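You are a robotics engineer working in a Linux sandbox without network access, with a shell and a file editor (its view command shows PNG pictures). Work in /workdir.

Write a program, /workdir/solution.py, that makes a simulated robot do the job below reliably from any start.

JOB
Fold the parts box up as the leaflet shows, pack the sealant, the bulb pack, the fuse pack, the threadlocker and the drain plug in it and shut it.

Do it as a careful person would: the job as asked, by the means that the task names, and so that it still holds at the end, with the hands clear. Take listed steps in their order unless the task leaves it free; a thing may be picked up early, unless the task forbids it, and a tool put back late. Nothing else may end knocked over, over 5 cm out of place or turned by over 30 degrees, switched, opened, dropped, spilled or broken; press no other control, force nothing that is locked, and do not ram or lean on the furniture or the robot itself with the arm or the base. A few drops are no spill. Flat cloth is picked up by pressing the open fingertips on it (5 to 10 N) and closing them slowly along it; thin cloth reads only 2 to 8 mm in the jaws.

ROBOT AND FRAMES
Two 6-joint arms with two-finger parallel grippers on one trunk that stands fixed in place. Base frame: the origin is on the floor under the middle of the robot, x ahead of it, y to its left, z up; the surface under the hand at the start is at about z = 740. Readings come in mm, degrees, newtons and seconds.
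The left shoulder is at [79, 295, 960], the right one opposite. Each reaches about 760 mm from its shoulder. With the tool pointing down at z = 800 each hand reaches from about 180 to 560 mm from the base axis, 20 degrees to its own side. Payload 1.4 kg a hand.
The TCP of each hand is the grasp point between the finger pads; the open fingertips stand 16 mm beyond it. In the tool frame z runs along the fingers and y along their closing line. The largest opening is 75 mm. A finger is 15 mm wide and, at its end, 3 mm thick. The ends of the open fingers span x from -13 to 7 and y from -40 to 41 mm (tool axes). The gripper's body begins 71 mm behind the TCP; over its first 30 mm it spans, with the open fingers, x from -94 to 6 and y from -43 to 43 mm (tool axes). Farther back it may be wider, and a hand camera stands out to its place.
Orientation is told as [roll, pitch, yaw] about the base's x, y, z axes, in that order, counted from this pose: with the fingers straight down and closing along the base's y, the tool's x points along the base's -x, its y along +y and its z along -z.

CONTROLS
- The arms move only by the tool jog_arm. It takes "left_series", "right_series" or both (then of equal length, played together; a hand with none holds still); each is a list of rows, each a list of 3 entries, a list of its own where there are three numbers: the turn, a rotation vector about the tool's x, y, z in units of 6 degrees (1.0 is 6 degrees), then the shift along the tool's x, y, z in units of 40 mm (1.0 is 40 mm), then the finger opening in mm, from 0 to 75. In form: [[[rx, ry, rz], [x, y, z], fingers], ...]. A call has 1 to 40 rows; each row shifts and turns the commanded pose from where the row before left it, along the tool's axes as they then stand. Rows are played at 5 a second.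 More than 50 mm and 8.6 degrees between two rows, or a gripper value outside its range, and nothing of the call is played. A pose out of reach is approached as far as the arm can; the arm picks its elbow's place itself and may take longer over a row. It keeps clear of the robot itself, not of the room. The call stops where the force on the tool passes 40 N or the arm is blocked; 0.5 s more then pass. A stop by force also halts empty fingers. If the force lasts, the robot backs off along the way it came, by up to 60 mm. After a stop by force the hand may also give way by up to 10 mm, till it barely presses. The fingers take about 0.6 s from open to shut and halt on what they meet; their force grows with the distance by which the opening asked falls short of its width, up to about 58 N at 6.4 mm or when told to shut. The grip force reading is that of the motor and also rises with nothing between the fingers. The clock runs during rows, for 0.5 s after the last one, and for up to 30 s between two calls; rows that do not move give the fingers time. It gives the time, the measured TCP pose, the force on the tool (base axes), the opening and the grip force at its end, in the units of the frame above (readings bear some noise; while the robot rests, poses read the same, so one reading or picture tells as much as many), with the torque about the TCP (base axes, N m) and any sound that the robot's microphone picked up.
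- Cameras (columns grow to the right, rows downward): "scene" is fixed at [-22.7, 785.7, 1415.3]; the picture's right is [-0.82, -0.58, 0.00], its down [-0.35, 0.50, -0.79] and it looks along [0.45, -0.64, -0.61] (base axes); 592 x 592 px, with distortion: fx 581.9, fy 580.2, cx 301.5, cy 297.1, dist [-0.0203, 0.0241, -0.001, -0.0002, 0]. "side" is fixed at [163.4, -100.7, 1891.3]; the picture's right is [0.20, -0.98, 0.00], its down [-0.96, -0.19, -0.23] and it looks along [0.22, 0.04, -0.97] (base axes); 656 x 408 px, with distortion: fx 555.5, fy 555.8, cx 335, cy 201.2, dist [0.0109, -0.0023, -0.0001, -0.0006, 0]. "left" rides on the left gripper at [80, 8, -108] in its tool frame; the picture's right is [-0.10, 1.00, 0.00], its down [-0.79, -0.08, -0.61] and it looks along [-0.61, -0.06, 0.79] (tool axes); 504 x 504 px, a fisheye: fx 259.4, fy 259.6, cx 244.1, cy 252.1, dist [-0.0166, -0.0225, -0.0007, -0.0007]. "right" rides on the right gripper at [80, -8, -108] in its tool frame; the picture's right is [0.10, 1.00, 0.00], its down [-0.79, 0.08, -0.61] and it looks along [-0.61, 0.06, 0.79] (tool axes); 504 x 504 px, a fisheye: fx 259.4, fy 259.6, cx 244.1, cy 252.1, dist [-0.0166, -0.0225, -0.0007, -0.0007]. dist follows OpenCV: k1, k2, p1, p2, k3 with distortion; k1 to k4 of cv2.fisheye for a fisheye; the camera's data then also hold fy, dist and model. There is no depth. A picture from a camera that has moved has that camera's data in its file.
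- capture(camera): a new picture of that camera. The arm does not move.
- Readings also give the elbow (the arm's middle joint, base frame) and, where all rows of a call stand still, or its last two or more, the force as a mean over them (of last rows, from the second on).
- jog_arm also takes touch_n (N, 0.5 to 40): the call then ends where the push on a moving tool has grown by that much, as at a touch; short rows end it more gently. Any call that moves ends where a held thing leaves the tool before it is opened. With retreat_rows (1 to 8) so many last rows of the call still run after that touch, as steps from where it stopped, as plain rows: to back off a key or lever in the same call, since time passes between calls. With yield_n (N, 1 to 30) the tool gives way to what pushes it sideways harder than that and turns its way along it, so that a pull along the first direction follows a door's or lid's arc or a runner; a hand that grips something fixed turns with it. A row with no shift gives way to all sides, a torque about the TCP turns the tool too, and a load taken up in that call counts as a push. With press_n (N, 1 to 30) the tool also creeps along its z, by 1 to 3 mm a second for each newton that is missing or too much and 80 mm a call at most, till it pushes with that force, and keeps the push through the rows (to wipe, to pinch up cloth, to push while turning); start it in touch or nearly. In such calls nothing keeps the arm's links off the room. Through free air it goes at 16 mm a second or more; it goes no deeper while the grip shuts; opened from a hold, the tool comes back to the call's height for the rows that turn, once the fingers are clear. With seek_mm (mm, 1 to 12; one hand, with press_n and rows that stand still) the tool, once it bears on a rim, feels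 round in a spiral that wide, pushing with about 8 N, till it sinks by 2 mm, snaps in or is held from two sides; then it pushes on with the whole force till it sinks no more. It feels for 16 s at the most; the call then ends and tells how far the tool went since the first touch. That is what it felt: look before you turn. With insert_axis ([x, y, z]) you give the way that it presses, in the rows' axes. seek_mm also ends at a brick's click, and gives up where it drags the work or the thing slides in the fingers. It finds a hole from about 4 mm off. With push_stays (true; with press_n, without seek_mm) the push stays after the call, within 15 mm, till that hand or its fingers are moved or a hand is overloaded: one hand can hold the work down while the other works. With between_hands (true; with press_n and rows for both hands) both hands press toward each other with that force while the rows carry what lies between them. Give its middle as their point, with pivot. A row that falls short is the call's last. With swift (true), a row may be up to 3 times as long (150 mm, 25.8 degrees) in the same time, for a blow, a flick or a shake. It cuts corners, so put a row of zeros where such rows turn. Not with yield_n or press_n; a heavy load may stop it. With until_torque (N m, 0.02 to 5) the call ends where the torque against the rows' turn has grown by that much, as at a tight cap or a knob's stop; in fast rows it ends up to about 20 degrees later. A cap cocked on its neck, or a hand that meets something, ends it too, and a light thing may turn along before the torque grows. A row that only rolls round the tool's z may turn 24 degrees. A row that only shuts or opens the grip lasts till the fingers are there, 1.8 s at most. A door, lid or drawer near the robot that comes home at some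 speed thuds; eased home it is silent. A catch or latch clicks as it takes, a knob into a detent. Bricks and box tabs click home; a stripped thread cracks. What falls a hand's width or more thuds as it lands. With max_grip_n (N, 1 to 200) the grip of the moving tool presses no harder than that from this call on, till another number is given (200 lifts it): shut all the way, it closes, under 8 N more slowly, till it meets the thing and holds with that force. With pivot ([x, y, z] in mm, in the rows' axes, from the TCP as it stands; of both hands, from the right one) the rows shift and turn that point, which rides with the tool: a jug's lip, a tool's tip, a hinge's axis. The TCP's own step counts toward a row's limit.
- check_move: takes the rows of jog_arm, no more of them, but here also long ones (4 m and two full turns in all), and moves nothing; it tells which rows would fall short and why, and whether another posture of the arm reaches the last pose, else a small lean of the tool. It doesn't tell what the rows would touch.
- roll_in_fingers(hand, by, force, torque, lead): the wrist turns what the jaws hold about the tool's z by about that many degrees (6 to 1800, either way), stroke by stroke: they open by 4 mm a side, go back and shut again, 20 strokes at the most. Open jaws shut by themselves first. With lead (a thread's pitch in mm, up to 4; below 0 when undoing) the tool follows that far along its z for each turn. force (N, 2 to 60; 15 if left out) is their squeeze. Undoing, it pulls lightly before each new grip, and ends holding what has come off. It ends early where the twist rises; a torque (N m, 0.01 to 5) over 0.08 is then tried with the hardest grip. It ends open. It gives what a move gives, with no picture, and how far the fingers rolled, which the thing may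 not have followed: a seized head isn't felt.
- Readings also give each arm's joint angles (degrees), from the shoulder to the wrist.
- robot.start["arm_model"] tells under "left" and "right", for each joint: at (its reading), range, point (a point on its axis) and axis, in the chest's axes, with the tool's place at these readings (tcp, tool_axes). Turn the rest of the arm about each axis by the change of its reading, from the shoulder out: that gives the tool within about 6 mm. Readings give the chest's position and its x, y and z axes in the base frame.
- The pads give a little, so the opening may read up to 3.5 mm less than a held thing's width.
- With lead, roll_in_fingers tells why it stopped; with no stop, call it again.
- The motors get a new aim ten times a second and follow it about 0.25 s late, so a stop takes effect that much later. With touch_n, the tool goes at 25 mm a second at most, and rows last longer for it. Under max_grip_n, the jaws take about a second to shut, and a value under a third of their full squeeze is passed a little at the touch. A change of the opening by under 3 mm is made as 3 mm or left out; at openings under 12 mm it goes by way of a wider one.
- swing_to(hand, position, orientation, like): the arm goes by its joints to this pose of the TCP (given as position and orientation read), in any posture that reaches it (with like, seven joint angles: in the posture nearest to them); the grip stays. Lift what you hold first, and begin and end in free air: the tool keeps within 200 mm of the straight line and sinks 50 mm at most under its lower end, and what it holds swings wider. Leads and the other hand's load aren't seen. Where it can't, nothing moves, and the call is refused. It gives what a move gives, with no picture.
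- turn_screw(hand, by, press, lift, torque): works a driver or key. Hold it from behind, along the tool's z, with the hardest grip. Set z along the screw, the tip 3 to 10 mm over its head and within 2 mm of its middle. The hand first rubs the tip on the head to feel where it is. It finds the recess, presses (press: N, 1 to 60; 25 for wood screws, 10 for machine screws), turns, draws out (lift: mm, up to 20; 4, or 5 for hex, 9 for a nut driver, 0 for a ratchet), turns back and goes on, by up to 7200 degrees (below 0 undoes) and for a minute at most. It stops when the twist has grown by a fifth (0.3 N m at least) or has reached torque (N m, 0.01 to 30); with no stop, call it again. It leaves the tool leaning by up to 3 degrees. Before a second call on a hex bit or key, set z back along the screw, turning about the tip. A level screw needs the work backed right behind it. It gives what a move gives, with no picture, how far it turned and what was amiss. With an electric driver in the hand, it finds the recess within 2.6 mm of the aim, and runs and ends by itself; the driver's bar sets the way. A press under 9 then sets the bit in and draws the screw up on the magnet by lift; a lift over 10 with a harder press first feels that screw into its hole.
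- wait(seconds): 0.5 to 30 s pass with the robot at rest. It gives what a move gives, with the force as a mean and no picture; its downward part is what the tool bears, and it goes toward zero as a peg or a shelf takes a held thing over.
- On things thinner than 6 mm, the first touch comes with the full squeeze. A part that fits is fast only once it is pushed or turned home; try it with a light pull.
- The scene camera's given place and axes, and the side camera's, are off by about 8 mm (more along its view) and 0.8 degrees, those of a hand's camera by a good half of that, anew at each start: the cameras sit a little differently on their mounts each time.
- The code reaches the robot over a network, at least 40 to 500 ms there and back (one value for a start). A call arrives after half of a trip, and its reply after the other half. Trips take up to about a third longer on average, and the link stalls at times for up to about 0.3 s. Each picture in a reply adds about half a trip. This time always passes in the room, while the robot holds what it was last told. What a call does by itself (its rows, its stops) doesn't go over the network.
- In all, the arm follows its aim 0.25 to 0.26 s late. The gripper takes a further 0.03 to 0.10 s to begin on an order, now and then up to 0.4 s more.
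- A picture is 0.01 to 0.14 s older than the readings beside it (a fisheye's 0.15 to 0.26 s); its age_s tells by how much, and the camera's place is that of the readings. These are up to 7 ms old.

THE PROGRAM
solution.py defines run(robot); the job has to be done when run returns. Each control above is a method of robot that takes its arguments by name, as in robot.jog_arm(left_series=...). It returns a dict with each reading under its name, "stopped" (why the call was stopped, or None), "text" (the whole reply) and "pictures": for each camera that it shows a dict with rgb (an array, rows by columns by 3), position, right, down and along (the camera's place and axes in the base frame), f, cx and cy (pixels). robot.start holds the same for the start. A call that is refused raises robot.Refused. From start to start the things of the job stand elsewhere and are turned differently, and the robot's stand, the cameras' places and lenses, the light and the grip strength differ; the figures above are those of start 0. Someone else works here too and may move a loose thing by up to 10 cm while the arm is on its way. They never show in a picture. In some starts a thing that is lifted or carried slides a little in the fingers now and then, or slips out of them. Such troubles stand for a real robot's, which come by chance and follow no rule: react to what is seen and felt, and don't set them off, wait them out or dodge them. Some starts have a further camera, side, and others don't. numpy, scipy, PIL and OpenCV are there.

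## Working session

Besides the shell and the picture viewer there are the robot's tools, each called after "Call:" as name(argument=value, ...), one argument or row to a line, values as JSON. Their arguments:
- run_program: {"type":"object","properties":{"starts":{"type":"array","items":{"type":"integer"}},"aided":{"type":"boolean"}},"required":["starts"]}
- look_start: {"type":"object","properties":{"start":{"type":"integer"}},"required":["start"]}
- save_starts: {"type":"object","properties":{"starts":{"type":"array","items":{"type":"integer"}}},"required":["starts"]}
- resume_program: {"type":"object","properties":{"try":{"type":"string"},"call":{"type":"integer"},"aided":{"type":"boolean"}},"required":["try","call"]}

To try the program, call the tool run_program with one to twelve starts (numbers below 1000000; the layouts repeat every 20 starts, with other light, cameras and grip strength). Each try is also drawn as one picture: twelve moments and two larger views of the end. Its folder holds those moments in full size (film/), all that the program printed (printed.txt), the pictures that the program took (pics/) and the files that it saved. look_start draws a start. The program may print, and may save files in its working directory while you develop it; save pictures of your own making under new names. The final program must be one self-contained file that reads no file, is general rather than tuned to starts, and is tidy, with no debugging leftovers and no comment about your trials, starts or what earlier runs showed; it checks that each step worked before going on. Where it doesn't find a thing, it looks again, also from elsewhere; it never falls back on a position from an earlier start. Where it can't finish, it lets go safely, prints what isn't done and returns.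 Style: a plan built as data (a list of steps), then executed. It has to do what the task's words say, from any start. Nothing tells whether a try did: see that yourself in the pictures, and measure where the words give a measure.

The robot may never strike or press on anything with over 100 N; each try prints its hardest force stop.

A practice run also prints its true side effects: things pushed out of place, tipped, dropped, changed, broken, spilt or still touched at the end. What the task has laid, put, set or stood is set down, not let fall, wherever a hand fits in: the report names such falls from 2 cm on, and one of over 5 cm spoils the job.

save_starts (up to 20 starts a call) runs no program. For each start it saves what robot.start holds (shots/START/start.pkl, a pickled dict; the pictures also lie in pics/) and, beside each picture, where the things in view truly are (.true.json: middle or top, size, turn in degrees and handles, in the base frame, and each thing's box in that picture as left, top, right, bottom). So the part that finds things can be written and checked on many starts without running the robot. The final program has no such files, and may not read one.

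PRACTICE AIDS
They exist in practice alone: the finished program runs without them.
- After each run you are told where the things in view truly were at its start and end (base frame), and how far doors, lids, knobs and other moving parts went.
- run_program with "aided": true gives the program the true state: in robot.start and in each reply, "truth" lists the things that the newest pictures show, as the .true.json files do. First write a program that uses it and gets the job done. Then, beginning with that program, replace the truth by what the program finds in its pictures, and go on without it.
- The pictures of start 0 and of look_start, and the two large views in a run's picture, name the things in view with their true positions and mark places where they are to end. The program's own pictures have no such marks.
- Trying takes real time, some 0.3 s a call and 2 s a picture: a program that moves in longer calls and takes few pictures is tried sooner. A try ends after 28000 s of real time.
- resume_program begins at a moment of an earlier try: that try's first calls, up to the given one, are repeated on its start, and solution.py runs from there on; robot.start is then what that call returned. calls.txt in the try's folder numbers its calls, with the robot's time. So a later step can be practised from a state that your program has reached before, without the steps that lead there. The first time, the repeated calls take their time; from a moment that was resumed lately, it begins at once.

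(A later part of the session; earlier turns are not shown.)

```bash
cd /workdir; cat src/p5_bench.py; cat src/p8_plan.py; cat dev/use.sh
```

```text
# ---------------------------------------------------------------- the work place

Block = namedtuple("Block", "low high pose")

# Places to look from, for the left hand: the fingertips' x, y and height, then yaw, pitch and roll.
PARKED = (330, 330, 200, 0, 0, 0)
LOOKOUT = (290, 330, 215, 0, 22, 0)
TOUR = [(300, 400, 190, 20, 30, 0), (280, 120, 220, 0, 22, 0), (410, 160, 170, 80, -20, -20), (400, 0, 130, 75, 20, -45),
        (410, 40, 130, -25, 15, 35), (370, 80, 120, -45, 30, -45), (360, 190, 120, -60, 30, 25),
        (380, 60, 180, -80, -10, 40), (410, 80, 120, -90, 20, -15)]
SECOND_TOUR = [(340, 480, 200, 45, 25, 0), (420, 400, 190, 10, 25, 0), (400, 260, 220, 0, 15, 0), (360, 130, 220, -30, 15, 0)]
OVER_BOX = [(0, 20, 160, -70, 15, 0), (10, 110, 200, -25, 5, 0), (-20, 220, 170, -50, 20, 0), (-20, 300, 170, -60, 25, 0)]
UNSEEN = [Block(vec(520, -350, 740), vec(900, 350, 860), None), Block(vec(560, -350, 740), vec(900, 350, 1030), None)]


def looking(arm, x, y, height, yaw, pitch, roll):
    return hand_pose((x, y * arm.side, TABLE + height), yaw * arm.side, pitch, roll * arm.side)


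def stand_blocks(pose):
    return [Block(vec(-4, -STAND_HALF, 0), vec(160, STAND_HALF, 12), pose),
            Block(vec(0, -STAND_HALF, 0), vec(120, STAND_HALF, STAND_LENGTH), pose @ frame(ry(STAND_LEAN), (8, 0, 0)))]


def thing_block(name, pose):
    kind = KINDS[name]
    half = vec(kind.length / 2 + abs(kind.grip), kind.width / 2, 0)
    return Block(-half, half + kind.height * Z, pose)


def carried(balls, pose):
    return np.c_[apply(pose, balls[:, :3]), balls[:, 3]]


class Bench:
    """The hands together with what is known of the things round them."""

    def __init__(self, robot):
        self.hands = Hands(robot)
        self.arms = self.hands.arms
        self.box = None
        self.fixtures = UNSEEN                          # blocks to keep off
        self.table_edge = 0.0
        self.things = {}                                # the pose of each, with its origin under the place to grip
        self.random = np.random.default_rng(1)

    # ---- moving

    def gap_to_things(self, balls, but=None):
        return min((gap_to_block(balls, *thing_block(name, pose)) for name, pose in self.things.items() if name != but),
                   default=999)

    def gap_to_fixtures(self, balls):
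        return min(gap_to_block(balls, *block) for block in self.fixtures)

    def room(self, arm, q, opening):
        """How much more room than needed the arm has: to the other arm, the chest, the table and the rest."""
        balls = np.vstack([carried(arm.load, arm.pose_at(q)), arm.balls_at(q, opening)])
        hand = balls[:len(arm.load) + HAND_BALL_COUNT + 4]
        lowest = (hand[:, 2] - hand[:, 3]).min() - TABLE
        return vec(gap_to_balls(balls, self.hands.other(arm).balls()) - 28, arm.room_at_chest(q, opening) - 10,
                   lowest - 25, self.gap_to_fixtures(balls) - 22, self.gap_to_things(hand) - 14 if lowest < 50 else 99,
                   self.box.gap(hand) - 22 if self.box and lowest < 290 else 99)

    def route(self, arm, goal, opening):
        """Joint angles that lead to the goal without touching anything."""
        start = arm.reach(arm.aim)[0]
        need = np.minimum(0, np.minimum(self.room(arm, start, opening), self.room(arm, goal, opening)) - 3)

        def line(a, b):
            return np.linspace(a, b, int(abs(a - b).max() / 3.5) + 2)[1:]

        def moved(q, shift):
            return joints_for(arm.side, shifted(forward(arm.side, q), shift))

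        def clear(q, shift=np.zeros(3)):
            q, margin = moved(q, shift)
            return margin > 0.5 and (self.room(arm, q, opening) >= need).all()

        def free(*corners):
            return all(clear(q) for a, b in zip(corners, corners[1:]) for q in self.random.permutation(line(a, b)))

        def drawn_off(q, reach):
            drawn, margin = moved(q, self.random.normal(vec(0, 0.3 * arm.side, 0.7) * reach, 0.4 * reach))
            return drawn if margin > 1 and free(q, drawn) else q

        straight = [start, *line(start, goal)]
        lifts = [next((lift for lift in range(0, 90, 8) if clear(q, lift * Z)), 0) for q in straight]
        hopping = [moved(q, max(lifts[max(0, k - 1):k + 2]) * Z)[0] for k, q in enumerate(straight)] + [goal]
        if free(start, *hopping):
            return hopping
        for attempt in range(120):
            first, last = (drawn_off(q, 50 + 2 * attempt) for q in (start, goal))
            if free(first, last):
                return np.vstack([line(start, first), line(first, last), line(last, goal)])
        raise Trouble(f"the {arm.name} arm has no free way to {np.round(arm.pose_at(goal)[:3, 3])}")

    def travel(self, arm, way, still=0, step=45):
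        """A quick move through free air."""
        opening = arm.opening if way.opening is None else way.opening
        route = [arm.reach(arm.aim)[0], *self.route(arm, arm.joints(way.pose), max(opening, arm.opening, arm.width))]
        ways = [Way(arm.pose_at(q), way.opening) for last, q in zip(route, route[1:]) if norm(q - last) > 0.01]
        self.hands.move({arm: ways or [way]}, step=step, rotation=8, still=still)

    def move(self, arm, *ways, **options):
        self.hands.move({arm: ways}, **options)

    def go_to(self, arm, *place):
        pose = looking(arm, *place)
        if norm(pose - arm.aim) > 1:
            self.travel(arm, Way(pose, 14), still=2)

    def back_off(self, arm):
        """Takes off any force, lets go, and draws the fingers out along their length."""
        here = arm.pose
        if arm.lean.any():
            self.move(arm, Way(arm.aim))
        self.move(arm, Way(arm.aim, min(75, arm.width + 12) if arm.opening < arm.width else None), still=2, max_grip_n=200)
        arm.load = NO_BALLS
        if self.room(arm, arm.reach(here)[0], arm.width).min() < 0:
            outs = [shifted(here, far * unit(lift * Z - here[:3, 2])) for far in (70, 50, 30, 15) for lift in (0, 1, 9)]
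            self.move(arm, *[Way(out) for out in outs if self.leeway(arm, out, arm.opening) > -6][:1], step=12)

    def leeway(self, arm, pose, opening):
        """How far a pose stays within the arm's reach and off chest, fixtures and table (below 0: not enough)."""
        q, margin = arm.reach(pose)
        if margin < 0:
            return 2 * margin - 8
        balls = arm.balls_at(q, opening)
        lowest = (balls[:, 2] - balls[:, 3])[FINGER_BALL_COUNT:].min() - TABLE
        return min(2 * margin - 8, arm.room_at_chest(q, opening) - 4, self.gap_to_fixtures(balls) - 8, lowest - 10)

    # ---- looking

    def shoot(self, arm):
        picture = self.hands.robot.capture(camera=arm.name)["pictures"][arm.name]
        arm.read = joints_for(arm.side, camera_pose(picture) @ inverse(arm.told_camera))[0]
        return Shot(arm, picture, {each: (each.read, each.width) for each in self.arms.values()})

    def tour(self, places):
        """Each hand in turn takes a picture from each of the places."""
        shots, arms = [], sorted(self.arms.values(), key=lambda arm: -abs(arm.pose[1, 3]))
        for arm in arms:
            self.go_to(arm, *LOOKOUT)
        for arm in arms:
            for place in [*places, LOOKOUT]:
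                self.go_to(arm, *place)
                shots.append(self.shoot(arm))
        return shots

    def survey(self):
        """Finds the flat blank, learns from it where the hands truly are, and finds all the rest."""
        shots = []
        for places in (TOUR, SECOND_TOUR):
            shots += self.tour(places)
            box = find_blank(shots)
            if len(calibrate(list(self.arms.values()), shots, box)) >= 0.6 * len(shots):
                break
        else:
            raise Trouble("the flat parts box is not to be seen")
        views = list(map(view_of, shots))
        stand = find_stand(views)
        self.box, self.table_edge = box, find_table_edge(views)
        self.fixtures = UNSEEN if stand is None else stand_blocks(stand)
        for name in KINDS:
            if not self.spot(name, high_views(shots), FAR_TABLE):
                shots += self.tour(SECOND_TOUR)
                if not self.spot(name, high_views(shots), FAR_TABLE):
                    raise Trouble(f"the {name} is not to be seen")

    def spot(self, name, views, grid):
        """Looks for a thing in the views and notes its pose. Tells whether it was found."""
        taken = [(pose[:3, 3], KINDS[other].width / 2 + 18) for other, pose in self.things.items() if other != name]
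        quality, pose = search_thing(KINDS[name], views, grid, taken)
        if name in self.things:                         # most likely it still lies as it did
            known = self.things[name]
            staying = fit_thing(KINDS[name], views, apply(known, -KINDS[name].grip * X), heading(known))
            quality, pose = staying if staying[0] > max(0.35, 0.8 * quality) else (quality, pose)
        if quality > 0.35:
            self.things[name] = pose @ frame(None, KINDS[name].grip * X)
        return quality > 0.35

    def sees_box(self, view, states):
        """Corrects the box's place and creases by a view; it is in one of the states, or else as it was."""
        fit = max((fit_creases(self.box, view, state) for state in states or [{}]), key=lambda fit: edge_score(fit.box, view))
        if fit.found < 20 or fit.share < 0.6 or max(fit.doubt.values(), default=0) > 8:
            return False
        yaw = heading(fit.box.pose @ inverse(self.box.pose))
        self.box.pose = frame(rz(yaw) @ self.box.pose[:3, :3], (*fit.box.pose[:2, 3], TABLE))
        self.box.angles = fit.box.angles
        return True

    def over_box(self, arm):
        """The poses from which the hand can look down on the box, the clearest first."""
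        def tightness(pose):
            q, margin = arm.reach(pose)
            return -min(0, margin - 2, *self.room(arm, q, 14))

        x, y = np.clip(self.box.pose[:2, 3] * (1, arm.side), (330, -40), (410, 150))
        top = placed(self.box.frames(), RIM_PANEL, RIM_POINT)[:, 2].max() - TABLE
        best, *others = sorted((looking(arm, x + ahead, y + aside, max(height, top + 40), *lean)
                                for ahead, aside, height, *lean in OVER_BOX), key=tightness)
        return [best] + [pose for pose in others if tightness(pose) < 8]

    def measure(self, arm, states=(), from_here=True):
        """Looks at the box from where the hand is, and from above if that is not clear."""
        if from_here and self.sees_box(view_of(self.shoot(arm)), states):
            return
        views, known = [], self.box.pose
        for pose in self.over_box(arm):
            self.travel(arm, Way(pose, 14), still=2)
            views.append(view_of(self.shoot(arm)))
            if self.sees_box(views[-1], states):
                return
        self.box.pose = search_box(self.box, views[:2], range(-40, 41, 3)).pose
        if not any(self.sees_box(view, states) for view in views):
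            self.box.pose = known
            raise Trouble("the box does not look as it should")

    def approach(self, arm, way_of):
        """Travels to a waypoint that goes by the box's place, and checks that place from there."""
        before = self.box.pose[:3, 3]
        self.travel(arm, way_of(), still=2)
        self.measure(arm)
        if norm(self.box.pose[:3, 3] - before) > 25:
            raise Trouble("the box has been moved")
        if norm(way_of().pose - arm.aim) > 4:
            self.travel(arm, way_of())


# ---------------------------------------------------------------- the plan

# How the idle hand holds the box: what takes hold, what lets go, and the arguments of the former.
Hold = namedtuple("Hold", "take free how")
GRIPPING_FRONT = Hold(Folder.grip_front, Folder.ungrip_front, ())
PRESSING_FRONT = Hold(Folder.press_front, Folder.free_front, ())
ON_FLOOR, ON_FRONT_WALL, ON_LID, BESIDE_WINGS, BESIDE_FLAP = (
    Hold(Folder.press_card, Folder.raise_hand, spot) for spot in ((0, 60), (-15, -124, 45), (0, 235), (0, 135, 30), (0, 158, 38)))

# A step of folding: `states` are those that the box may be in after it, `least` has the angles that its creases
# must then have kept, `span` names where the box is to lie, and `needs` an earlier step that it builds on.
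Fold = namedtuple("Fold", "title action hand how hold states least span needs", defaults=(None, None))
Chore = namedtuple("Chore", "title action how needs", defaults=((), None))


def crack(hand, name, **how):
    return Fold(f"lift the {name}", Folder.break_crease, hand, dict(how, name=name), None,
                [{name: (-2, 50)}], {name: 14}, "borne" if "near" in name else "far")


def side(end, **how):
    name, ears = f"{end} side", [f"{end} front ear", f"{end} back ear"]
    how = dict(name=name, along=-55, yaw=90, pitch=38, peak=156, press=19, dwell=15, **how)
    states = [{name: (35, 125)} | dict.fromkeys(ears, (-70, 10)), {name: (0, 35)} | dict.fromkeys(ears, 0)]
    return Fold(f"fold up the {name}", Folder.fold_over, "front", how, ON_FLOOR, states, {name: 90}, end, f"lift the {name}")


def ear(hand, end, hold, peak, pitch=0):
    name = f"{end} {hand} ear"
    return Fold(f"turn in the {name}", Folder.fold_ear, hand, dict(side=end, end=hand, peak=peak, dwell=3, pitch=pitch), hold,
                [{name: (-60, 100)}], {name: 78}, "near")


def wing(end, **how):
    name = f"{end} wing"
    how = dict(name=name, along=18, yaw=-90, pitch=38, peak=162, press=16, dwell=1, **how)
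    return Fold(f"fold up the {name}", Folder.fold_over, "back", how, BESIDE_WINGS,
                [{name: (0, 130)}], {name: 90}, end, f"lift the {name}")


RAISED = [{"front wall": (0, 80), "inner wall": (0, 60)}]
ROLLED = [LOCKED, {"front wall": (35, 75), "inner wall": (50, 140)}]
SHUT = [{"back wall": 88, "lid": (68, 98), "flap": 88}, {"back wall": (30, 85), "lid": (0, 70), "flap": 70}]
PLAN = [
    Chore("look round", "look_round"),
    Chore("make room and bring the blank near", "settle"),
    crack("front", "inner wall", along=0, yaw=0, pitch=15, angle=54),
    crack("front", "far side", along=-60, yaw=90, pitch=15),
    crack("back", "far wing", along=10, yaw=-90),
    crack("back", "flap", along=0, yaw=0),
    side("far"),
    crack("back", "near wing", along=10, yaw=-90, angle=42, inward=0.25),
    crack("front", "near side", along=-60, yaw=90, angle=42, inward=0.27),
    side("near", opening=74, roll=3),
    ear("back", "far", ON_FRONT_WALL, 156, 15),
    ear("back", "near", ON_FRONT_WALL, 156),
    ear("front", "far", ON_LID, 152, 10),
    ear("front", "near", ON_LID, 152),
    Fold("raise the front wall", Folder.raise_front, "front", {}, ON_LID, RAISED, {"front wall": 35}),
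    Fold("break the crease of the wall top", Folder.break_wall_top, "front", {}, ON_LID, RAISED, {"front wall": 35}),
    Fold("roll the inner wall in", Folder.roll_front, "front", {}, ON_LID, ROLLED, {"inner wall": 160}),
    Fold("press the tabs home", Folder.press_tabs, "front", {}, ON_LID, ROLLED, {"inner wall": 160},
         needs="roll the inner wall in"),
    wing("near", opening=66),
    wing("far", look_from=-45),
    Fold("fold up the flap", Folder.fold_over, "back",
         dict(name="flap", along=0, yaw=0, pitch=15, peak=120, press=18, dwell=1, roll=-25, opening=30), BESIDE_FLAP,
         [{"flap": (0, 110)}], {"flap": 55}, "near", "lift the flap"),
    *(Chore(f"pack the {name}", "pack", (name,)) for name in KINDS),
    Fold("lift the lid", Folder.lift_lid, "back", {}, GRIPPING_FRONT, [{"back wall": (0, 45)}], {"back wall": 7}),
    Fold("fold up the back wall", Folder.raise_back, "back", {}, GRIPPING_FRONT,
         [{"back wall": (5, 85), "lid": 10}], {"back wall": 28}),
    Fold("tuck the lid in", Folder.shut_lid, "back", {}, PRESSING_FRONT, SHUT, {"lid": 81}),
    Fold("press the lid home", Folder.press_lid, "back", {}, None, SHUT, {"lid": 89}, needs="tuck the lid in"),
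]
STEPS = {step.title: step for step in PLAN}


class Job:
    """Works through a plan; each step is checked, and tried again if it did not do."""

    def __init__(self, robot):
        self.bench = Bench(robot)
        self.folder = self.packer = None
        self.holder, self.hold = None, None
        self.unmeasured = False                         # the box has been worked on but not seen since

    def look_round(self):
        self.bench.survey()
        self.folder = Folder(self.bench)
        self.packer = Packer(self.bench, self.folder.station_in(self.folder.spans["near"]))

    def settle(self):
        """Brings the box to its station."""
        self.let_go()
        self.packer.make_room()
        for _ in range(3):
            if self.folder.astray() > 5:
                self.folder.lead_to_station() if self.bench.box.locked else self.folder.slide_to_station()
        if self.folder.astray() > 15:
            raise Trouble("the box does not come to its place")

    def pack(self, name):
        self.let_go()
        if self.folder.astray() > 30:
            self.settle()
        self.packer.pack(name)

    def let_go(self):
        holder, hold = self.holder, self.hold
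        self.holder, self.hold = None, None
        if hold:
            hold.free(self.folder, holder)

    def fold(self, step):
        arm = self.folder.arms[step.hand]
        idle = self.bench.hands.other(arm)
        if self.unmeasured:
            raise Trouble("it is not known how the box stands")
        self.folder.span = self.folder.spans.get(step.span, self.folder.span)
        shut = self.bench.box.angles["lid"] > 70
        if self.folder.astray() > 30 and not shut or step.span and not self.folder.in_span():
            self.settle()
        if (self.holder, self.hold) != (idle, step.hold):
            self.let_go()
            self.bench.go_to(arm if step.hold else idle, *PARKED)
            if step.hold:
                step.hold.take(self.folder, idle, *step.hold.how)
                self.holder, self.hold = idle, step.hold
        step.action(self.folder, arm, **step.how)

    def recover(self):
        """Frees both hands after something has gone wrong."""
        for arm in sorted(self.bench.arms.values(), key=lambda arm: arm is self.holder):
            try:
                self.let_go() if arm is self.holder else self.bench.back_off(arm)
            except Trouble as trouble:
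                print(f"The {arm.name} hand is not free yet: {trouble}.")

    def attempt(self, step):
        """Tries a step once and tells whether it is done."""
        try:
            self.fold(step) if isinstance(step, Fold) else getattr(self, step.action)(*step.how)
        except Trouble as trouble:
            print(f"While trying to {step.title}: {trouble}.")
            self.recover()
            return isinstance(step, Fold) and self.has_kept(step, [False])
        return isinstance(step, Chore) or self.has_kept(step, [True, False])

    def holds(self, step):
        return all(self.bench.box.angles[name] >= least for name, least in step.least.items())

    def has_kept(self, step, looks):
        """Measures the creases of a step; each look is taken from where the hand is or from above."""
        arm, self.unmeasured = self.folder.arms[step.hand], True
        try:
            for from_here in looks:
                self.bench.measure(arm, step.states, from_here)
                self.unmeasured = False
                if self.holds(step):
                    return True
        except Trouble as trouble:
            print(f"After trying to {step.title}: {trouble}.")
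        return False

    def achieve(self, step, tries=5):
        """Tries a step until it is done, making good in between what it builds on."""
        for _ in range(tries):
            if self.attempt(step):
                return True
            if step.needs and not self.holds(STEPS[step.needs]) and not self.achieve(STEPS[step.needs], 2):
                break
        return False

    def work(self, plan):
        """Gives the steps that could not be done."""
        return list(itertools.dropwhile(self.achieve, plan))

    def finish(self):
        self.recover()
        for arm in self.bench.arms.values():
            try:
                self.bench.go_to(arm, *PARKED)
            except Trouble as trouble:
                print(f"The {arm.name} hand stays where it is: {trouble}.")


def run(robot):
    job = Job(robot)
    try:
        left = job.work(PLAN)
    finally:
        job.finish()
    print("Not done: " + "; ".join(step.title for step in left) if left else "The box is folded, packed and shut.")
#!/bin/bash
# use.sh dev | final
cd /workdir
if [ "$1" = final ]; then python -c "
import sys; sys.path.insert(0,'dev'); import mk; open('solution.py','w').write(mk.source())"
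else printf "import sys; sys.path.insert(0,'/workdir/dev')\nfrom dj import *\ndef run(robot): dev_run(robot$2)\n" > solution.py; fi
python -c "import solution" && wc -l solution.py
```

```bash
cd /workdir; sed -n 1,215p src/p6_fold.py
```

```text
# ---------------------------------------------------------------- folding

HEEL = vec(7, 0, 16)                                    # what touches first when the hand leans to its camera's side
HANDY = (359, 389)                                      # the span of x in which the hands reach all of the box
SPINE = [(0, -80, 0), (0, 200, 0)]
SPOTS = {"front": [("inner wall", -165), ("front wall", -110), ("floor", -20)],
         "back": [("flap", 308), ("lid", 240), ("far wing", 228), ("lid", 170)]}


class Folder:
    """The hand movements that fold the box. Poses are told in the box's frame."""

    def __init__(self, bench):
        self.bench, self.box, self.hands = bench, bench.box, bench.hands
        names = ("left", "right") if self.box.mirrored else ("right", "left")
        self.front, self.back = (bench.arms[name] for name in names)
        self.arms = {"front": self.front, "back": self.back}
        self.spans = self.choose_spans()
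        self.span = self.spans["far"]

    def way(self, pose, opening=None, force=(0, 0, 0), at=fingertip()):
        flip = vec(1, -1, 1) if self.box.mirrored else 1
        return Way(self.box.tool_pose(pose), opening, self.box.pose[:3, :3] @ np.asarray(force, float), at * flip)

    def raise_hand(self, arm, height=70):
        """Takes off any force, then lifts the fingertips straight up to that height."""
        rise = TABLE + height - apply(arm.aim, fingertip())[2]
        self.bench.move(arm, Way(arm.aim), Way(shifted(arm.aim, Z * max(0, rise))), step=20)

    # ---- bringing the blank to where both hands can work at it

    def lying_at(self, x):
        return (MIRROR if self.box.mirrored else np.eye(4)) @ frame(None, (x, -38, TABLE))

    def choose_spans(self):
        """Where the box may lie: off the stand to work on its far side, off the chest to work on its near side,
        and far enough on the table to press behind its near creases."""
        outline = np.c_[RIM_POINT, np.zeros(len(RIM_POINT))]
        far = next((x for x in range(HANDY[1], 338, -2) if self.bench.gap_to_fixtures(carried(outline, self.lying_at(x))) > 9), 338)
        spans = {name: (min(HANDY[0], most - 16), most) for name, most in (("far", far), ("near", min(HANDY[1], far + 28)))}
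        least = np.clip(self.bench.table_edge + 96, spans["near"][0], 400)
        return spans | {"borne": (least, max(spans["near"][1], least + 16))}

    def station_in(self, span):
        return self.lying_at(np.clip(np.mean(HANDY), span[0] + 8, span[1] - 8))

    @property
    def station(self):
        return self.station_in(self.span)

    def astray(self):
        """How far the floor's rim or the lid's lies off its place at the station; sideways it counts half."""
        return (abs(apply(self.box.pose, SPINE) - apply(self.station, SPINE)) * (1, 0.5, 0)).max()

    def in_span(self):
        return self.astray() < 20 and all(self.span[0] < x < self.span[1] for x in apply(self.box.pose, SPINE)[:, 0])

    def pressing(self, arm, spot, z, force=0, opening=24):
        x, y, pitch, turned = spot
        yaw = (90 - turned) * (1 if arm is self.front else -1)
        return self.way(hand_pose((x, y, z), yaw, pitch, at=HEEL), opening, (0, 0, -force), HEEL)

    def slid(self, pose, share=1):
        """A pressing hand's pose on the way to the station. It goes a little farther, as the card lags behind it."""
        move, start = self.station @ inverse(self.box.pose), self.box.pose[:3, 3]
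        path = (move @ pose - pose)[:3, 3]
        lag = min(12, 4.5 + 0.15 * norm(path)) * unit(path) - 3 * X
        return shifted(about(start, Z, heading(move) * share) @ pose, (self.station[:3, 3] - start + lag) * share)

    def spot_to_slide(self, role):
        """Where a hand can press on flat card and reach all the way to the station."""
        arm, frames = self.arms[role], panel_frames(self.box.angles)

        def ease(spot):
            low, high = (self.pressing(arm, spot, z).pose for z in (2, 70))
            poses = [low, high, self.slid(low), self.slid(high)]
            body = arm.balls_at(arm.reach(shifted(low, 12 * Z))[0], 60)[:HAND_BALL_COUNT]
            return min(8, self.box.gap(body) - 3, *(self.bench.leeway(arm, pose, 60) for pose in poses))

        return max(((x, y, pitch, turned) for name, y in SPOTS[role] if apply(frames[name], (0, y, 0))[2] < 4
                    for x in (0, -45, 45, 108) if inside_outline(vec(x, y)[None], PANELS[name].outline)[0]
                    for pitch in (15, 30, 45) for turned in (0, 25, 50, 75, -25)), key=ease)

    def slide_to_station(self, press=13):
        """Both hands press on the card and slide it over the table. The soft arms catch up as the press eases."""
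        def heels():
            return np.array([apply(arm.pose, HEEL) * (1, 1, 0) for arm in spots])

        spots = {arm: self.spot_to_slide(role) for role, arm in self.arms.items()}
        for arm, spot in spots.items():
            self.bench.travel(arm, self.pressing(arm, spot, 70, opening=60))
        for heights, step in (([(10, 0)], 20), ([(2, 0), (2, press)], 4)):
            self.hands.move({arm: [self.pressing(arm, spot, *height, None) for height in heights]
                             for arm, spot in spots.items()}, step=step)
        paths, before = {}, heels()
        count = int(max(norm((self.slid(arm.aim) - arm.aim)[:3, 3]) for arm in spots) / 8) + 2
        for arm in spots:
            poses = [self.slid(arm.aim, share) for share in np.linspace(0, 1, count)]
            force = press * (0.35 * unit((poses[1] - poses[0])[:3, 3]) - Z)
            easing = [Way(poses[-1], None, force * share, HEEL) for share in np.linspace(0.9, 0.2, 8)]
            paths[arm] = [Way(pose, None, force, HEEL) for pose in poses] + easing
        self.hands.move(paths, step=20, still=1)
        after = before + 0.85 * (heels() - before)
        yaw = math.degrees(math.asin(np.cross(unit(before[1] - before[0]), unit(after[1] - after[0]))[2]))
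        self.box.pose = shifted(about(before[0], Z, yaw) @ self.box.pose, after[0] - before[0])
        for arm in spots:
            arm.aim = shifted(arm.pose, 3 * Z)
        self.hands.move({arm: [Way(arm.aim), Way(shifted(arm.aim, 68 * Z))] for arm in spots}, step=20)
        self.bench.measure(self.front)

    def lead_to_station(self):
        """One hand takes the box by its finished front wall and leads it over the table."""
        self.bench.go_to(self.back, *PARKED)
        self.grip_front(self.front)
        self.box.pose = self.station
        self.hands.track(self.front, [self.gripping_front(28, 0, 2)], step=6, rotation=2)
        self.ungrip_front(self.front)
        self.bench.measure(self.front)

    # ---- holding the box for the other hand

    def press_card(self, arm, x, y, pitch=40):
        """Presses the card on the table with the fingertips."""
        def at_height(z, force=0):
            return self.pressing(arm, (x, y, pitch, 0), z, force)

        self.bench.approach(arm, lambda: at_height(75))
        self.bench.move(arm, at_height(12), step=20)
        self.bench.move(arm, at_height(2), at_height(2, 22), step=4)

    def gripping_front(self, z, opening, force=0):
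        return self.way(hand_pose((30, -78, z), 0, 10), opening, (0, 0, -force))

    def grip_front(self, arm):
        """Grips the front wall, so that the box can neither slide nor tip."""
        self.bench.approach(arm, lambda: self.gripping_front(90, 32))
        self.bench.move(arm, self.gripping_front(28, 32), step=12)
        self.bench.move(arm, self.gripping_front(28, 0), still=4, max_grip_n=35)
        self.bench.move(arm, self.gripping_front(28, 0, 10))

    def ungrip_front(self, arm):
        self.bench.move(arm, self.gripping_front(28, 0), self.gripping_front(28, 32), max_grip_n=200)
        self.bench.move(arm, self.gripping_front(90, 32), step=15, still=2)

    def on_front(self, y, z, force=0):
        at = fingertip(1, 14)
        return self.way(hand_pose((40, y, z), 0, 0, 55, at), 14, (0, 0, -force), at)

    def press_front(self, arm):
        """Presses on the front wall's top, with the hand leaning out of the lid's way."""
        self.bench.approach(arm, lambda: self.on_front(-95, 95))
        self.bench.move(arm, self.on_front(-78, 63), step=12)
        self.bench.move(arm, self.on_front(-77.5, 55), self.on_front(-77.5, 55, 18), step=4)

    def free_front(self, arm):
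        self.bench.move(arm, self.on_front(-77, 56), self.on_front(-85, 62), self.on_front(-135, 66), step=10)

    # ---- single panels

    def break_crease(self, arm, name, along, yaw, pitch=0, angle=45, press=27, inward=0.14):
        """Lifts a flat panel: one fingertip presses behind the crease, the other takes its edge, and the hand rolls."""
        panel = PANELS[name]
        out, axis = panel.outward, fold_axis(name)
        behind = 16 if name == "inner wall" else 9      # the wall top is too narrow to press on
        span = panel.length + behind
        inner = -np.sign(rz(yaw)[:, 1] @ out)
        point = panel.hinge + abs(axis) * along - behind * out + Z * (CARD / 2 - 1)

        def rolled(by, opening, height=0, force=0, command=None):
            at = fingertip(inner, opening) + vec(6 * (pitch > 0), 0, 0)
            pose = about(point, axis, by - 3.5) @ hand_pose(point, yaw, pitch, at=at)
            return self.way(shifted(pose, Z * height), opening if command is None else command, -force * (Z + inward * out), at)

        wide, tight = min(75, span + 7), span - 3
        self.bench.approach(arm, lambda: rolled(6, wide, 35))
        self.bench.move(arm, rolled(6, wide, 9), step=20)
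        self.bench.move(arm, rolled(4, wide), rolled(0, wide, force=press), step=4)
        self.bench.move(arm, rolled(0, tight, force=press, command=0), still=4, max_grip_n=17)
        self.bench.move(arm, *(rolled(by, tight, force=press, command=0) for by in range(3, angle + 1, 3)), step=12)
        self.bench.move(arm, rolled(angle, tight, force=press, command=wide), rolled(angle, wide), rolled(angle - 10, wide, 50),
                        step=15, still=2, max_grip_n=200)

    def fold_over(self, arm, name, along, yaw, pitch, peak, press, dwell, roll=0, opening=56, look_from=16):
        """Takes a raised panel by its edge, folds it over as far as `peak` and keeps it pressed there."""
        panel, start = PANELS[name], min(88, self.box.angles[name])
        out, axis, length, radius = panel.outward, fold_axis(name), panel.length, 35
        hinge = panel.hinge + abs(axis) * along
        at = fingertip(np.sign(rz(yaw)[:, 1] @ out), opening) + 6 * X

        def tip(u, z, push=0, toward=90):
            c, s = cos_sin(toward)
            return self.way(hand_pose(hinge + u * out + z * Z, yaw, pitch, roll, at), opening, push * (c * Z - s * out), at)

        def behind(angle, push=0, gap=1.4):
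            (c, s), lever = cos_sin(angle), np.interp(angle, (120, 150), (radius, length - 13.5))
            return tip(lever * c + gap * s, lever * s - gap * c, push, min(160, 1.25 * angle - 22.5))

        def felt():
            spot = apply(inverse(self.box.pose) @ arm.pose, tip(0, 0).at) - hinge
            return math.degrees(math.atan2(spot[2], spot @ out)) % 360

        def resistance(angle):
            return 5 * min(1, (angle - start + 5) / 55)

        def at_edge(angle):
            c, s = cos_sin(angle)
            below = np.interp(angle, (start, start + 30), (depth, 9))
            return tip(length * c - 9 * max(0, 1 - angle / 70), length * s - below, resistance(angle))

        edge = length * vec(*cos_sin(start))
        depth = min(edge[1] - 4, length - radius)
        self.bench.approach(arm, lambda: tip(edge[0] + 10, edge[1] + 35))
        self.bench.move(arm, tip(edge[0] + 10, edge[1] - depth), step=15)
        self.bench.move(arm, *map(at_edge, np.arange(start, 94, 8)))
        ways = [behind(angle, resistance(angle)) for angle in (104, 120, 136) if angle <= peak]
```

```bash
cd /workdir; sed -n '/^Kind\b/,$p' src/p3_vision.py | head -150; grep -n "Kind = " src/p3_vision.py; cat dev/dj.py
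```

```text
Kind = namedtuple("Kind", "length width height hue shapes grip")


def slab(near, far, half, low, high):
    return corners_of((near, -half, low), (far, half, high))


def drum(radius, low, high):
    return np.array([[*(radius * vec(*cos_sin(angle))), z] for angle in range(0, 360, 30) for z in (low, high)])


def carton(length, width, height, hue, band):
    """A carton whose top has a band across one end and a bar code in a corner of the other."""
    x, y = length / 2, width / 2
    return Kind(length, width, height, hue, [
        (slab(-x - 7, x + 7, y + 7, 0, height), -1, 0), (slab(-x, x, y, 0, height), 0.4, 0),
        (slab(-x, -0.4 * x, y, height, height), -0.5, band), (slab(-0.4 * x, x, y, height, height), 1, 0),
        (corners_of((0.5 * x, -0.78 * y, height), (0.9 * x, -0.14 * y, height)), -2, 0)], 0)


KINDS = {
    "sealant": carton(105, 30, 22, (0.95, 0.36), -0.6),
    "bulb pack": carton(70, 36, 23, (-0.94, -0.06), 1),
    "fuse pack": carton(60, 40, 18, (-0.19, 0.64), 1),
    "threadlocker": Kind(83, 32, 20, (0.94, -0.44), [
        (slab(-48, 16, 23, 2, 18), -1, 0), (slab(9, 38, 4.5, 8, 14), -0.5, 1.5), (slab(-41, 9, 15, 4, 17), 1, 0),
        (slab(-34, 0, 10, 20, 20), -0.3, 0.5)], -16),
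    "drain plug": Kind(20, 20, 23, (0.4, -0.08), [
        (drum(17, 0, 20), -0.3, 0), (drum(10, 0, 9), 0, -0.5), (drum(10.5, 10.5, 11.5), 1.5, 0), (drum(6.5, 12, 23), -0.3, 0),
        (drum(6.5, 23, 23), -0.3, 0.7)], 0)}


def hue_share(kind, ground):
    """How much of the thing's own colour each point of the ground has, from 0 to 1."""
    warm, green = np.array(kind.hue) / norm(kind.hue) ** 2
    along, across = ground.warm * warm + ground.green * green, ground.warm * green - ground.green * warm
    return np.clip(1.8 * (along - 2.5 * abs(across)), 0, 1)


def fit_thing(kind, views, near, yaw=None):
    """How well the thing fits near that point (and heading, if one is given), from 0 to 1, and its pose there."""
    views = sorted((view for view in views if view.shows(near[None])[0]), key=lambda view: norm(view.eye - near))[:3]
    if not views:
        return 0.0, None
    half = kind.length / 2 + 60
    grid = Grid(near[:2] - half - 25, near[:2] + half + 25, 1.0 if kind.length < 30 else 1.5)
    grounds = [grid.ground(view) for view in views]
    layers = [(g.shown * (2 * hue_share(kind, g) - 1), g.shown * np.clip(g.light / 0.3, -1, 1)) for g in grounds]
    close = np.linalg.norm(grid.points[..., :2] - near[:2], axis=2) < 14 + kind.length / 5 * (yaw is None)

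    def score_of(pose):
        score, best, bare = 0, 0, 0
        for view, (hue, light) in zip(views, layers):
            cast = [(shadow_of(apply(pose, corners), view) - pose[:3, 3], *rest) for corners, *rest in kind.shapes]
            hues, lights = (grid.stamp([(shape[0], shape[k]) for shape in cast], half) for k in (1, 2))
            score += matched(hue, hues) + matched(light, lights)
            best, bare = best + abs(hues).sum() + abs(lights).sum(), bare - hues.sum()
        return (score - bare) / (best - bare) * close

    pose = frame(rz(yaw or 0), (*near[:2], TABLE))
    if kind.length > kind.width and yaw is None:
        pose = grid.best_match(pose, range(0, 360, 15), score_of)[1]
    return grid.best_match(pose, range(-10, 11, 2) if kind.length > kind.width else [0], score_of)


def search_thing(kind, views, grid, taken=(), tries=5):
    """The best fit of a thing among the spots of the grid that have its colour and none of it round them."""
    share = middle_of([grid.ground(view, 0.55 * kind.height) for view in views], lambda g: hue_share(kind, g))
    outer = kind.length / 2 + 14
    stamp = grid.stamp([(drum(outer + 12, 0, 0), -1), (drum(outer, 0, 0), 0), (drum(0.6 * kind.width, 0, 0), 1)], outer + 15)
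    score = matched(share, np.where(stamp > 0, 1 / (stamp > 0).sum(), 3 * stamp / (stamp < 0).sum()))
    for middle, radius in taken:
        score[np.linalg.norm(grid.points - middle, axis=2) < radius] = 0
    best = 0.0, None
    for _ in range(tries):
        if score.max() < 0.02 or best[0] > 0.55:
            break
        spot = grid.points[np.unravel_index(score.argmax(), score.shape)]
        score[np.linalg.norm(grid.points - spot, axis=2) < outer] = 0
        best = max(best, fit_thing(kind, views, spot + Z * kind.height / 2), key=lambda fit: fit[0])
    return best


358:Kind = namedtuple("Kind", "length width height hue shapes grip")
"""development wrapper: logs, truth comparison, resume, dry runs"""
from lib import *
import glob,copy,traceback,time,builtins
import lib
NOTES=[]
def note(*a): NOTES.append(' '.join(str(x) for x in a))
def r1(v): return np.round(v).astype(int).tolist() if np.ndim(v) else int(round(v))
class Tap2(Tap):
    def __init__(s,r): super().__init__(r);s.truth={};s.fresh={};s.base=0;s.clock=0
    def __getattr__(s,n):
        def f(**k):
            r=getattr(s.r,n)(**k);s.clock=r.get('clock',s.clock)
            q={a:b for a,b in r.items() if a!='text'}
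            if n=='capture':
                q['pictures']={c:dict(p,rgb=cv2.imencode('.jpg',p['rgb'],[1,97,cv2.IMWRITE_JPEG_SAMPLING_FACTOR,cv2.IMWRITE_JPEG_SAMPLING_FACTOR_444])[1]) for c,p in r['pictures'].items()}
                s.fresh={t['name']:t for t in r.get('truth',[])};s.truth.update(s.fresh)
            fr=[f'{f.name}:{f.lineno}' for f in traceback.extract_stack() if f.name not in('move','travel','f','play','track','<module>')][-1]
            s.log.append((n,dict(k,at=fr,extra=s.extra() if s.extra else None),q))
            if r.get('heard'): note('   SOUND',s.n,r['heard'])
            if r.get('stopped'): note('   STOP',s.n,fr,r['stopped'][:150])
            return r
        return f
    @property
    def n(s): return s.base+len(s.log)-1
def sees(self,view,states,f=Bench.sees_box):
    tap=self.hands.robot;fits=[];fb=lib.fit_creases
    lib.fit_creases=lambda *a,**k:fits.append(fb(*a,**k)) or fits[-1]
    before=Box(self.box.pose,dict(self.box.angles))
    spans={n:v for s in states for n,v in s.items() if np.ndim(v)}
    try: ok=f(self,view,states)
    finally: lib.fit_creases=fb
    if len(fits)>1: note('     scores',[r1(edge_score(x.box,view)) for x in fits]);fits.sort(key=lambda x:edge_score(x.box,view))
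    F=fits[-1];T=Box(self.box.pose);got=truth_into(T,tap.fresh.values());e=F.box.pose[:2,3]-T.pose[:2,3]
    tap.log[-1][1].update(before=before,spans=spans,states=states,after=F.box,ok=ok)
    bad=[n for n in got if n in spans or abs(got[n]-F.box.angles[n])>5 and abs(F.box.angles[n]-before.angles[n])>3]
    if spans or not ok or bad or norm(e)>3.5:
        note(f"  #{tap.n} {'ok' if ok else 'NO'} {F.found}/{F.share:.2f}",*(['e',r1(e)] if norm(e)>2.5 else []),*[f"{short(n)}{F.box.angles[n]:.0f}"+(f"({got[n]:.0f})" if n in got else '')+(f"~{F.doubt[n]:.0f}" if F.doubt.get(n,0)>3 else '') for n in HINGED if n in spans or n in bad])
    return ok
def spot(self,name,views,grid,f=Bench.spot):
    tap=self.hands.robot;q=[];st=lib.search_thing
    lib.search_thing=lambda *a,**k:q.append(st(*a,**k)) or q[-1]
    try: ok=f(self,name,views,grid)
    finally: lib.search_thing=st
    t=tap.truth.get(name);o=f"  #{tap.n} {name[:4]} {q[0][0]:.2f}"
    if ok:
        P=self.things[name];o+=f" at {r1(P[:2,3])}"
        if t: o+=f" e{r1(P[:2,3]-apply(frame(rz(t['yaw']),t['centre']),(KINDS[name].grip,0,0))[:2])} {wrapped(heading(P)-t['yaw'],180) if name!='drain plug' else 0:.0f}"
    elif t: o+=f" MISSED {r1(t['centre'])}"
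    if len(views)<3 or not ok: note(o)
    return ok
class DJ(Job):
    def attempt(s,step):
        tap=s.bench.hands.robot;i=PLAN.index(step)
        if not isinstance(tap.r,Fake):
            s.bench.hands.robot=None;hold=s.hold;s.hold=[k for k,v in vars(lib).items() if v is hold and k.isupper()][0] if hold else None
            s.states=None;st=pickle.dumps(s);s.bench.hands.robot=tap;s.hold=hold;STATES[tap.n]=(i,st)
        b=s.bench.box
        note(f"[{i}] @{tap.n} t{tap.clock:.0f} {step.title}",*([r1(b.pose[:2,3]),r1(wrapped(heading(b.pose),180))] if b else []))
        ok=super().attempt(step)
        if step.title=='look round' and ok: note('  stand',r1(s.bench.fixtures[0].pose[:2,3]) if s.bench.fixtures[0].pose is not None else None,'edge',s.bench.table_edge,'station',r1(s.folder.station[:2,3]),{n[:4]:r1(p[:2,3]) for n,p in s.bench.things.items()})
        if not ok: note('  FAILED');FAILS.append(i)
        return ok
STATES={};FAILS=[]
def dev_run(robot,stop=None,resume=None,plan=None,finish=True):
    Bench.sees_box=sees;Bench.spot=spot;tap=Tap2(robot);index=0
    lib.print=lambda *a:note('  !',*a)
    if resume:
        run,call=resume;index,st=pickle.load(open(glob.glob(f'/workdir/runs/{run}')[0]+'/states.pkl','rb'))[call];job=pickle.loads(st);job.bench.hands.robot=tap
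        job.hold=getattr(lib,job.hold) if job.hold else None;tap.base=call
    else: job=DJ(tap)
    b=job.bench
    tap.extra=lambda:dict(arms={h:{k:getattr(a,k) for k in('sent','aim','lean','errors','read','width','opening','told_camera')} for h,a in b.arms.items()},box=b.box and Box(b.box.pose.copy(),dict(b.box.angles)),things=dict(b.things))
    left=None
    try:
        left=job.work(PLAN[index:stop]) if plan is None else plan(job)
        if finish: job.finish()
    except Exception: note(traceback.format_exc()[-900:]);print(NOTES[-1])
    finally:
        open('notes.txt','w').write('\n'.join(NOTES)+'\n');pickle.dump((tap.base,tap.log),open('log2.pkl','wb'));pickle.dump(STATES,open('states.pkl','wb'))
        print('fails',FAILS,'left',left and left[0].title,'t',round(tap.clock))
```

```bash
cd /workdir; sed -n 1,12p runs/085_start20/notes.txt; echo ...; sed -n '/^\[21\]/,$p' runs/085_start20/notes.txt | head -70; cat runs/087_start21/notes.txt; ls runs/085_start20 runs/087_start21
```

```text
[0] @0 t0 look round
  stand [600, 120] edge 189.0 station [374, -38] {'seal': [487, -312], 'bulb': [422, -202], 'fuse': [570, -217], 'thre': [588, 494], 'drai': [497, 385]}
[1] @42 t103 make room and bring the blank near [379, 63] 3
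  #45 seal 0.71 at [486, -311] e[0, -1] 0
  #61 seal 0.81 at [486, -387] e[-1, -4] -2
  #64 drai 0.87 at [494, 386] e[-3, 2] 0
  #80 drai 0.90 at [498, 430] e[-2, 3] 0
  #83 bulb 0.49 at [420, -202] e[0, 0] -1
  #99 bulb 0.56 at [366, -386] e[-1, -3] -2
  #101 fuse 0.83 at [570, -216] e[0, 0] -0
  #117 fuse 0.67 at [563, -461] e[2, -4] 0
[2] @131 t292 lift the inner wall [374, -36] 0
...
[21] @396 t899 pack the sealant [380, -20] -1
  #400 seal 0.82 at [487, -387] e[0, -4] -2
[22] @418 t940 pack the bulb pack [381, -18] 0
  #420 bulb 0.61 at [366, -386] e[-1, -3] 0
[23] @438 t973 pack the fuse pack [380, -16] 0
  #440 fuse 0.66 at [564, -460] e[3, -3] 0
[24] @458 t1006 pack the threadlocker [382, -19] -1
  #461 thre 0.67 at [587, 498] e[-2, 5] 4
  #466 thre 0.63 at [470, 410] e[-1, 1] 2
  #468 thre 0.62 at [468, 413] e[-2, 4] 0
  ! While trying to pack the threadlocker: the fingers do not get down beside the threadlocker.
  FAILED
[24] @479 t1049 pack the threadlocker [382, -19] -1
  #481 thre 0.64 at [469, 411] e[-2, 1] 0
  ! While trying to pack the threadlocker: the fingers do not get down beside the threadlocker.
  FAILED
[24] @492 t1064 pack the threadlocker [382, -19] -1
  #494 thre 0.63 at [470, 412] e[-2, 1] 2
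  ! While trying to pack the threadlocker: the fingers do not get down beside the threadlocker.
  FAILED
[24] @505 t1079 pack the threadlocker [382, -19] -1
  #507 thre 0.63 at [470, 412] e[-2, 1] 0
  ! While trying to pack the threadlocker: the fingers do not get down beside the threadlocker.
  FAILED
[24] @518 t1094 pack the threadlocker [382, -19] -1
  #520 thre 0.62 at [471, 411] e[-2, 1] 0
  ! While trying to pack the threadlocker: the fingers do not get down beside the threadlocker.
  FAILED
[0] @0 t0 look round
  stand [573, -84] edge 0.0 station [374, -38] {'seal': [540, -404], 'bulb': [220, -380], 'fuse': [496, -258], 'thre': [404, 443], 'drai': [406, 257]}
[1] @42 t104 make room and bring the blank near [320, -113] 9
  #45 drai 0.85 at [403, 257] e[-2, 0] 0
  #61 drai 0.84 at [353, 416] e[-2, 1] 0
  #63 thre 0.68 at [400, 441] e[-5, -1] -1
  #80 thre 0.68 at [411, 476] e[-2, 1] -2
  #83 fuse 0.65 at [498, -258] e[0, 0] 0
  #99 fuse 0.73 at [457, -386] e[1, -3] -0
  #101 bulb 0.66 at [214, -380] e[-4, -2] 0
  #117 bulb 0.66 at [318, -398] e[-1, -4] 1
[2] @124 t270 lift the inner wall [369, -43] 0
  #133 ok 94/0.92 e [-3, -3] IW25(23)
[3] @133 t296 lift the far side [369, -32] 0
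  #141 ok 127/1.00 FS15(13)~3
runs/085_start20:
calls.txt
film.png
log2.pkl
notes.txt
printed.txt
solution.py
states.pkl

runs/087_start21:
calls.txt
film
film.png
log2.pkl
notes.txt
pics
printed.txt
solution.py
states.pkl
```

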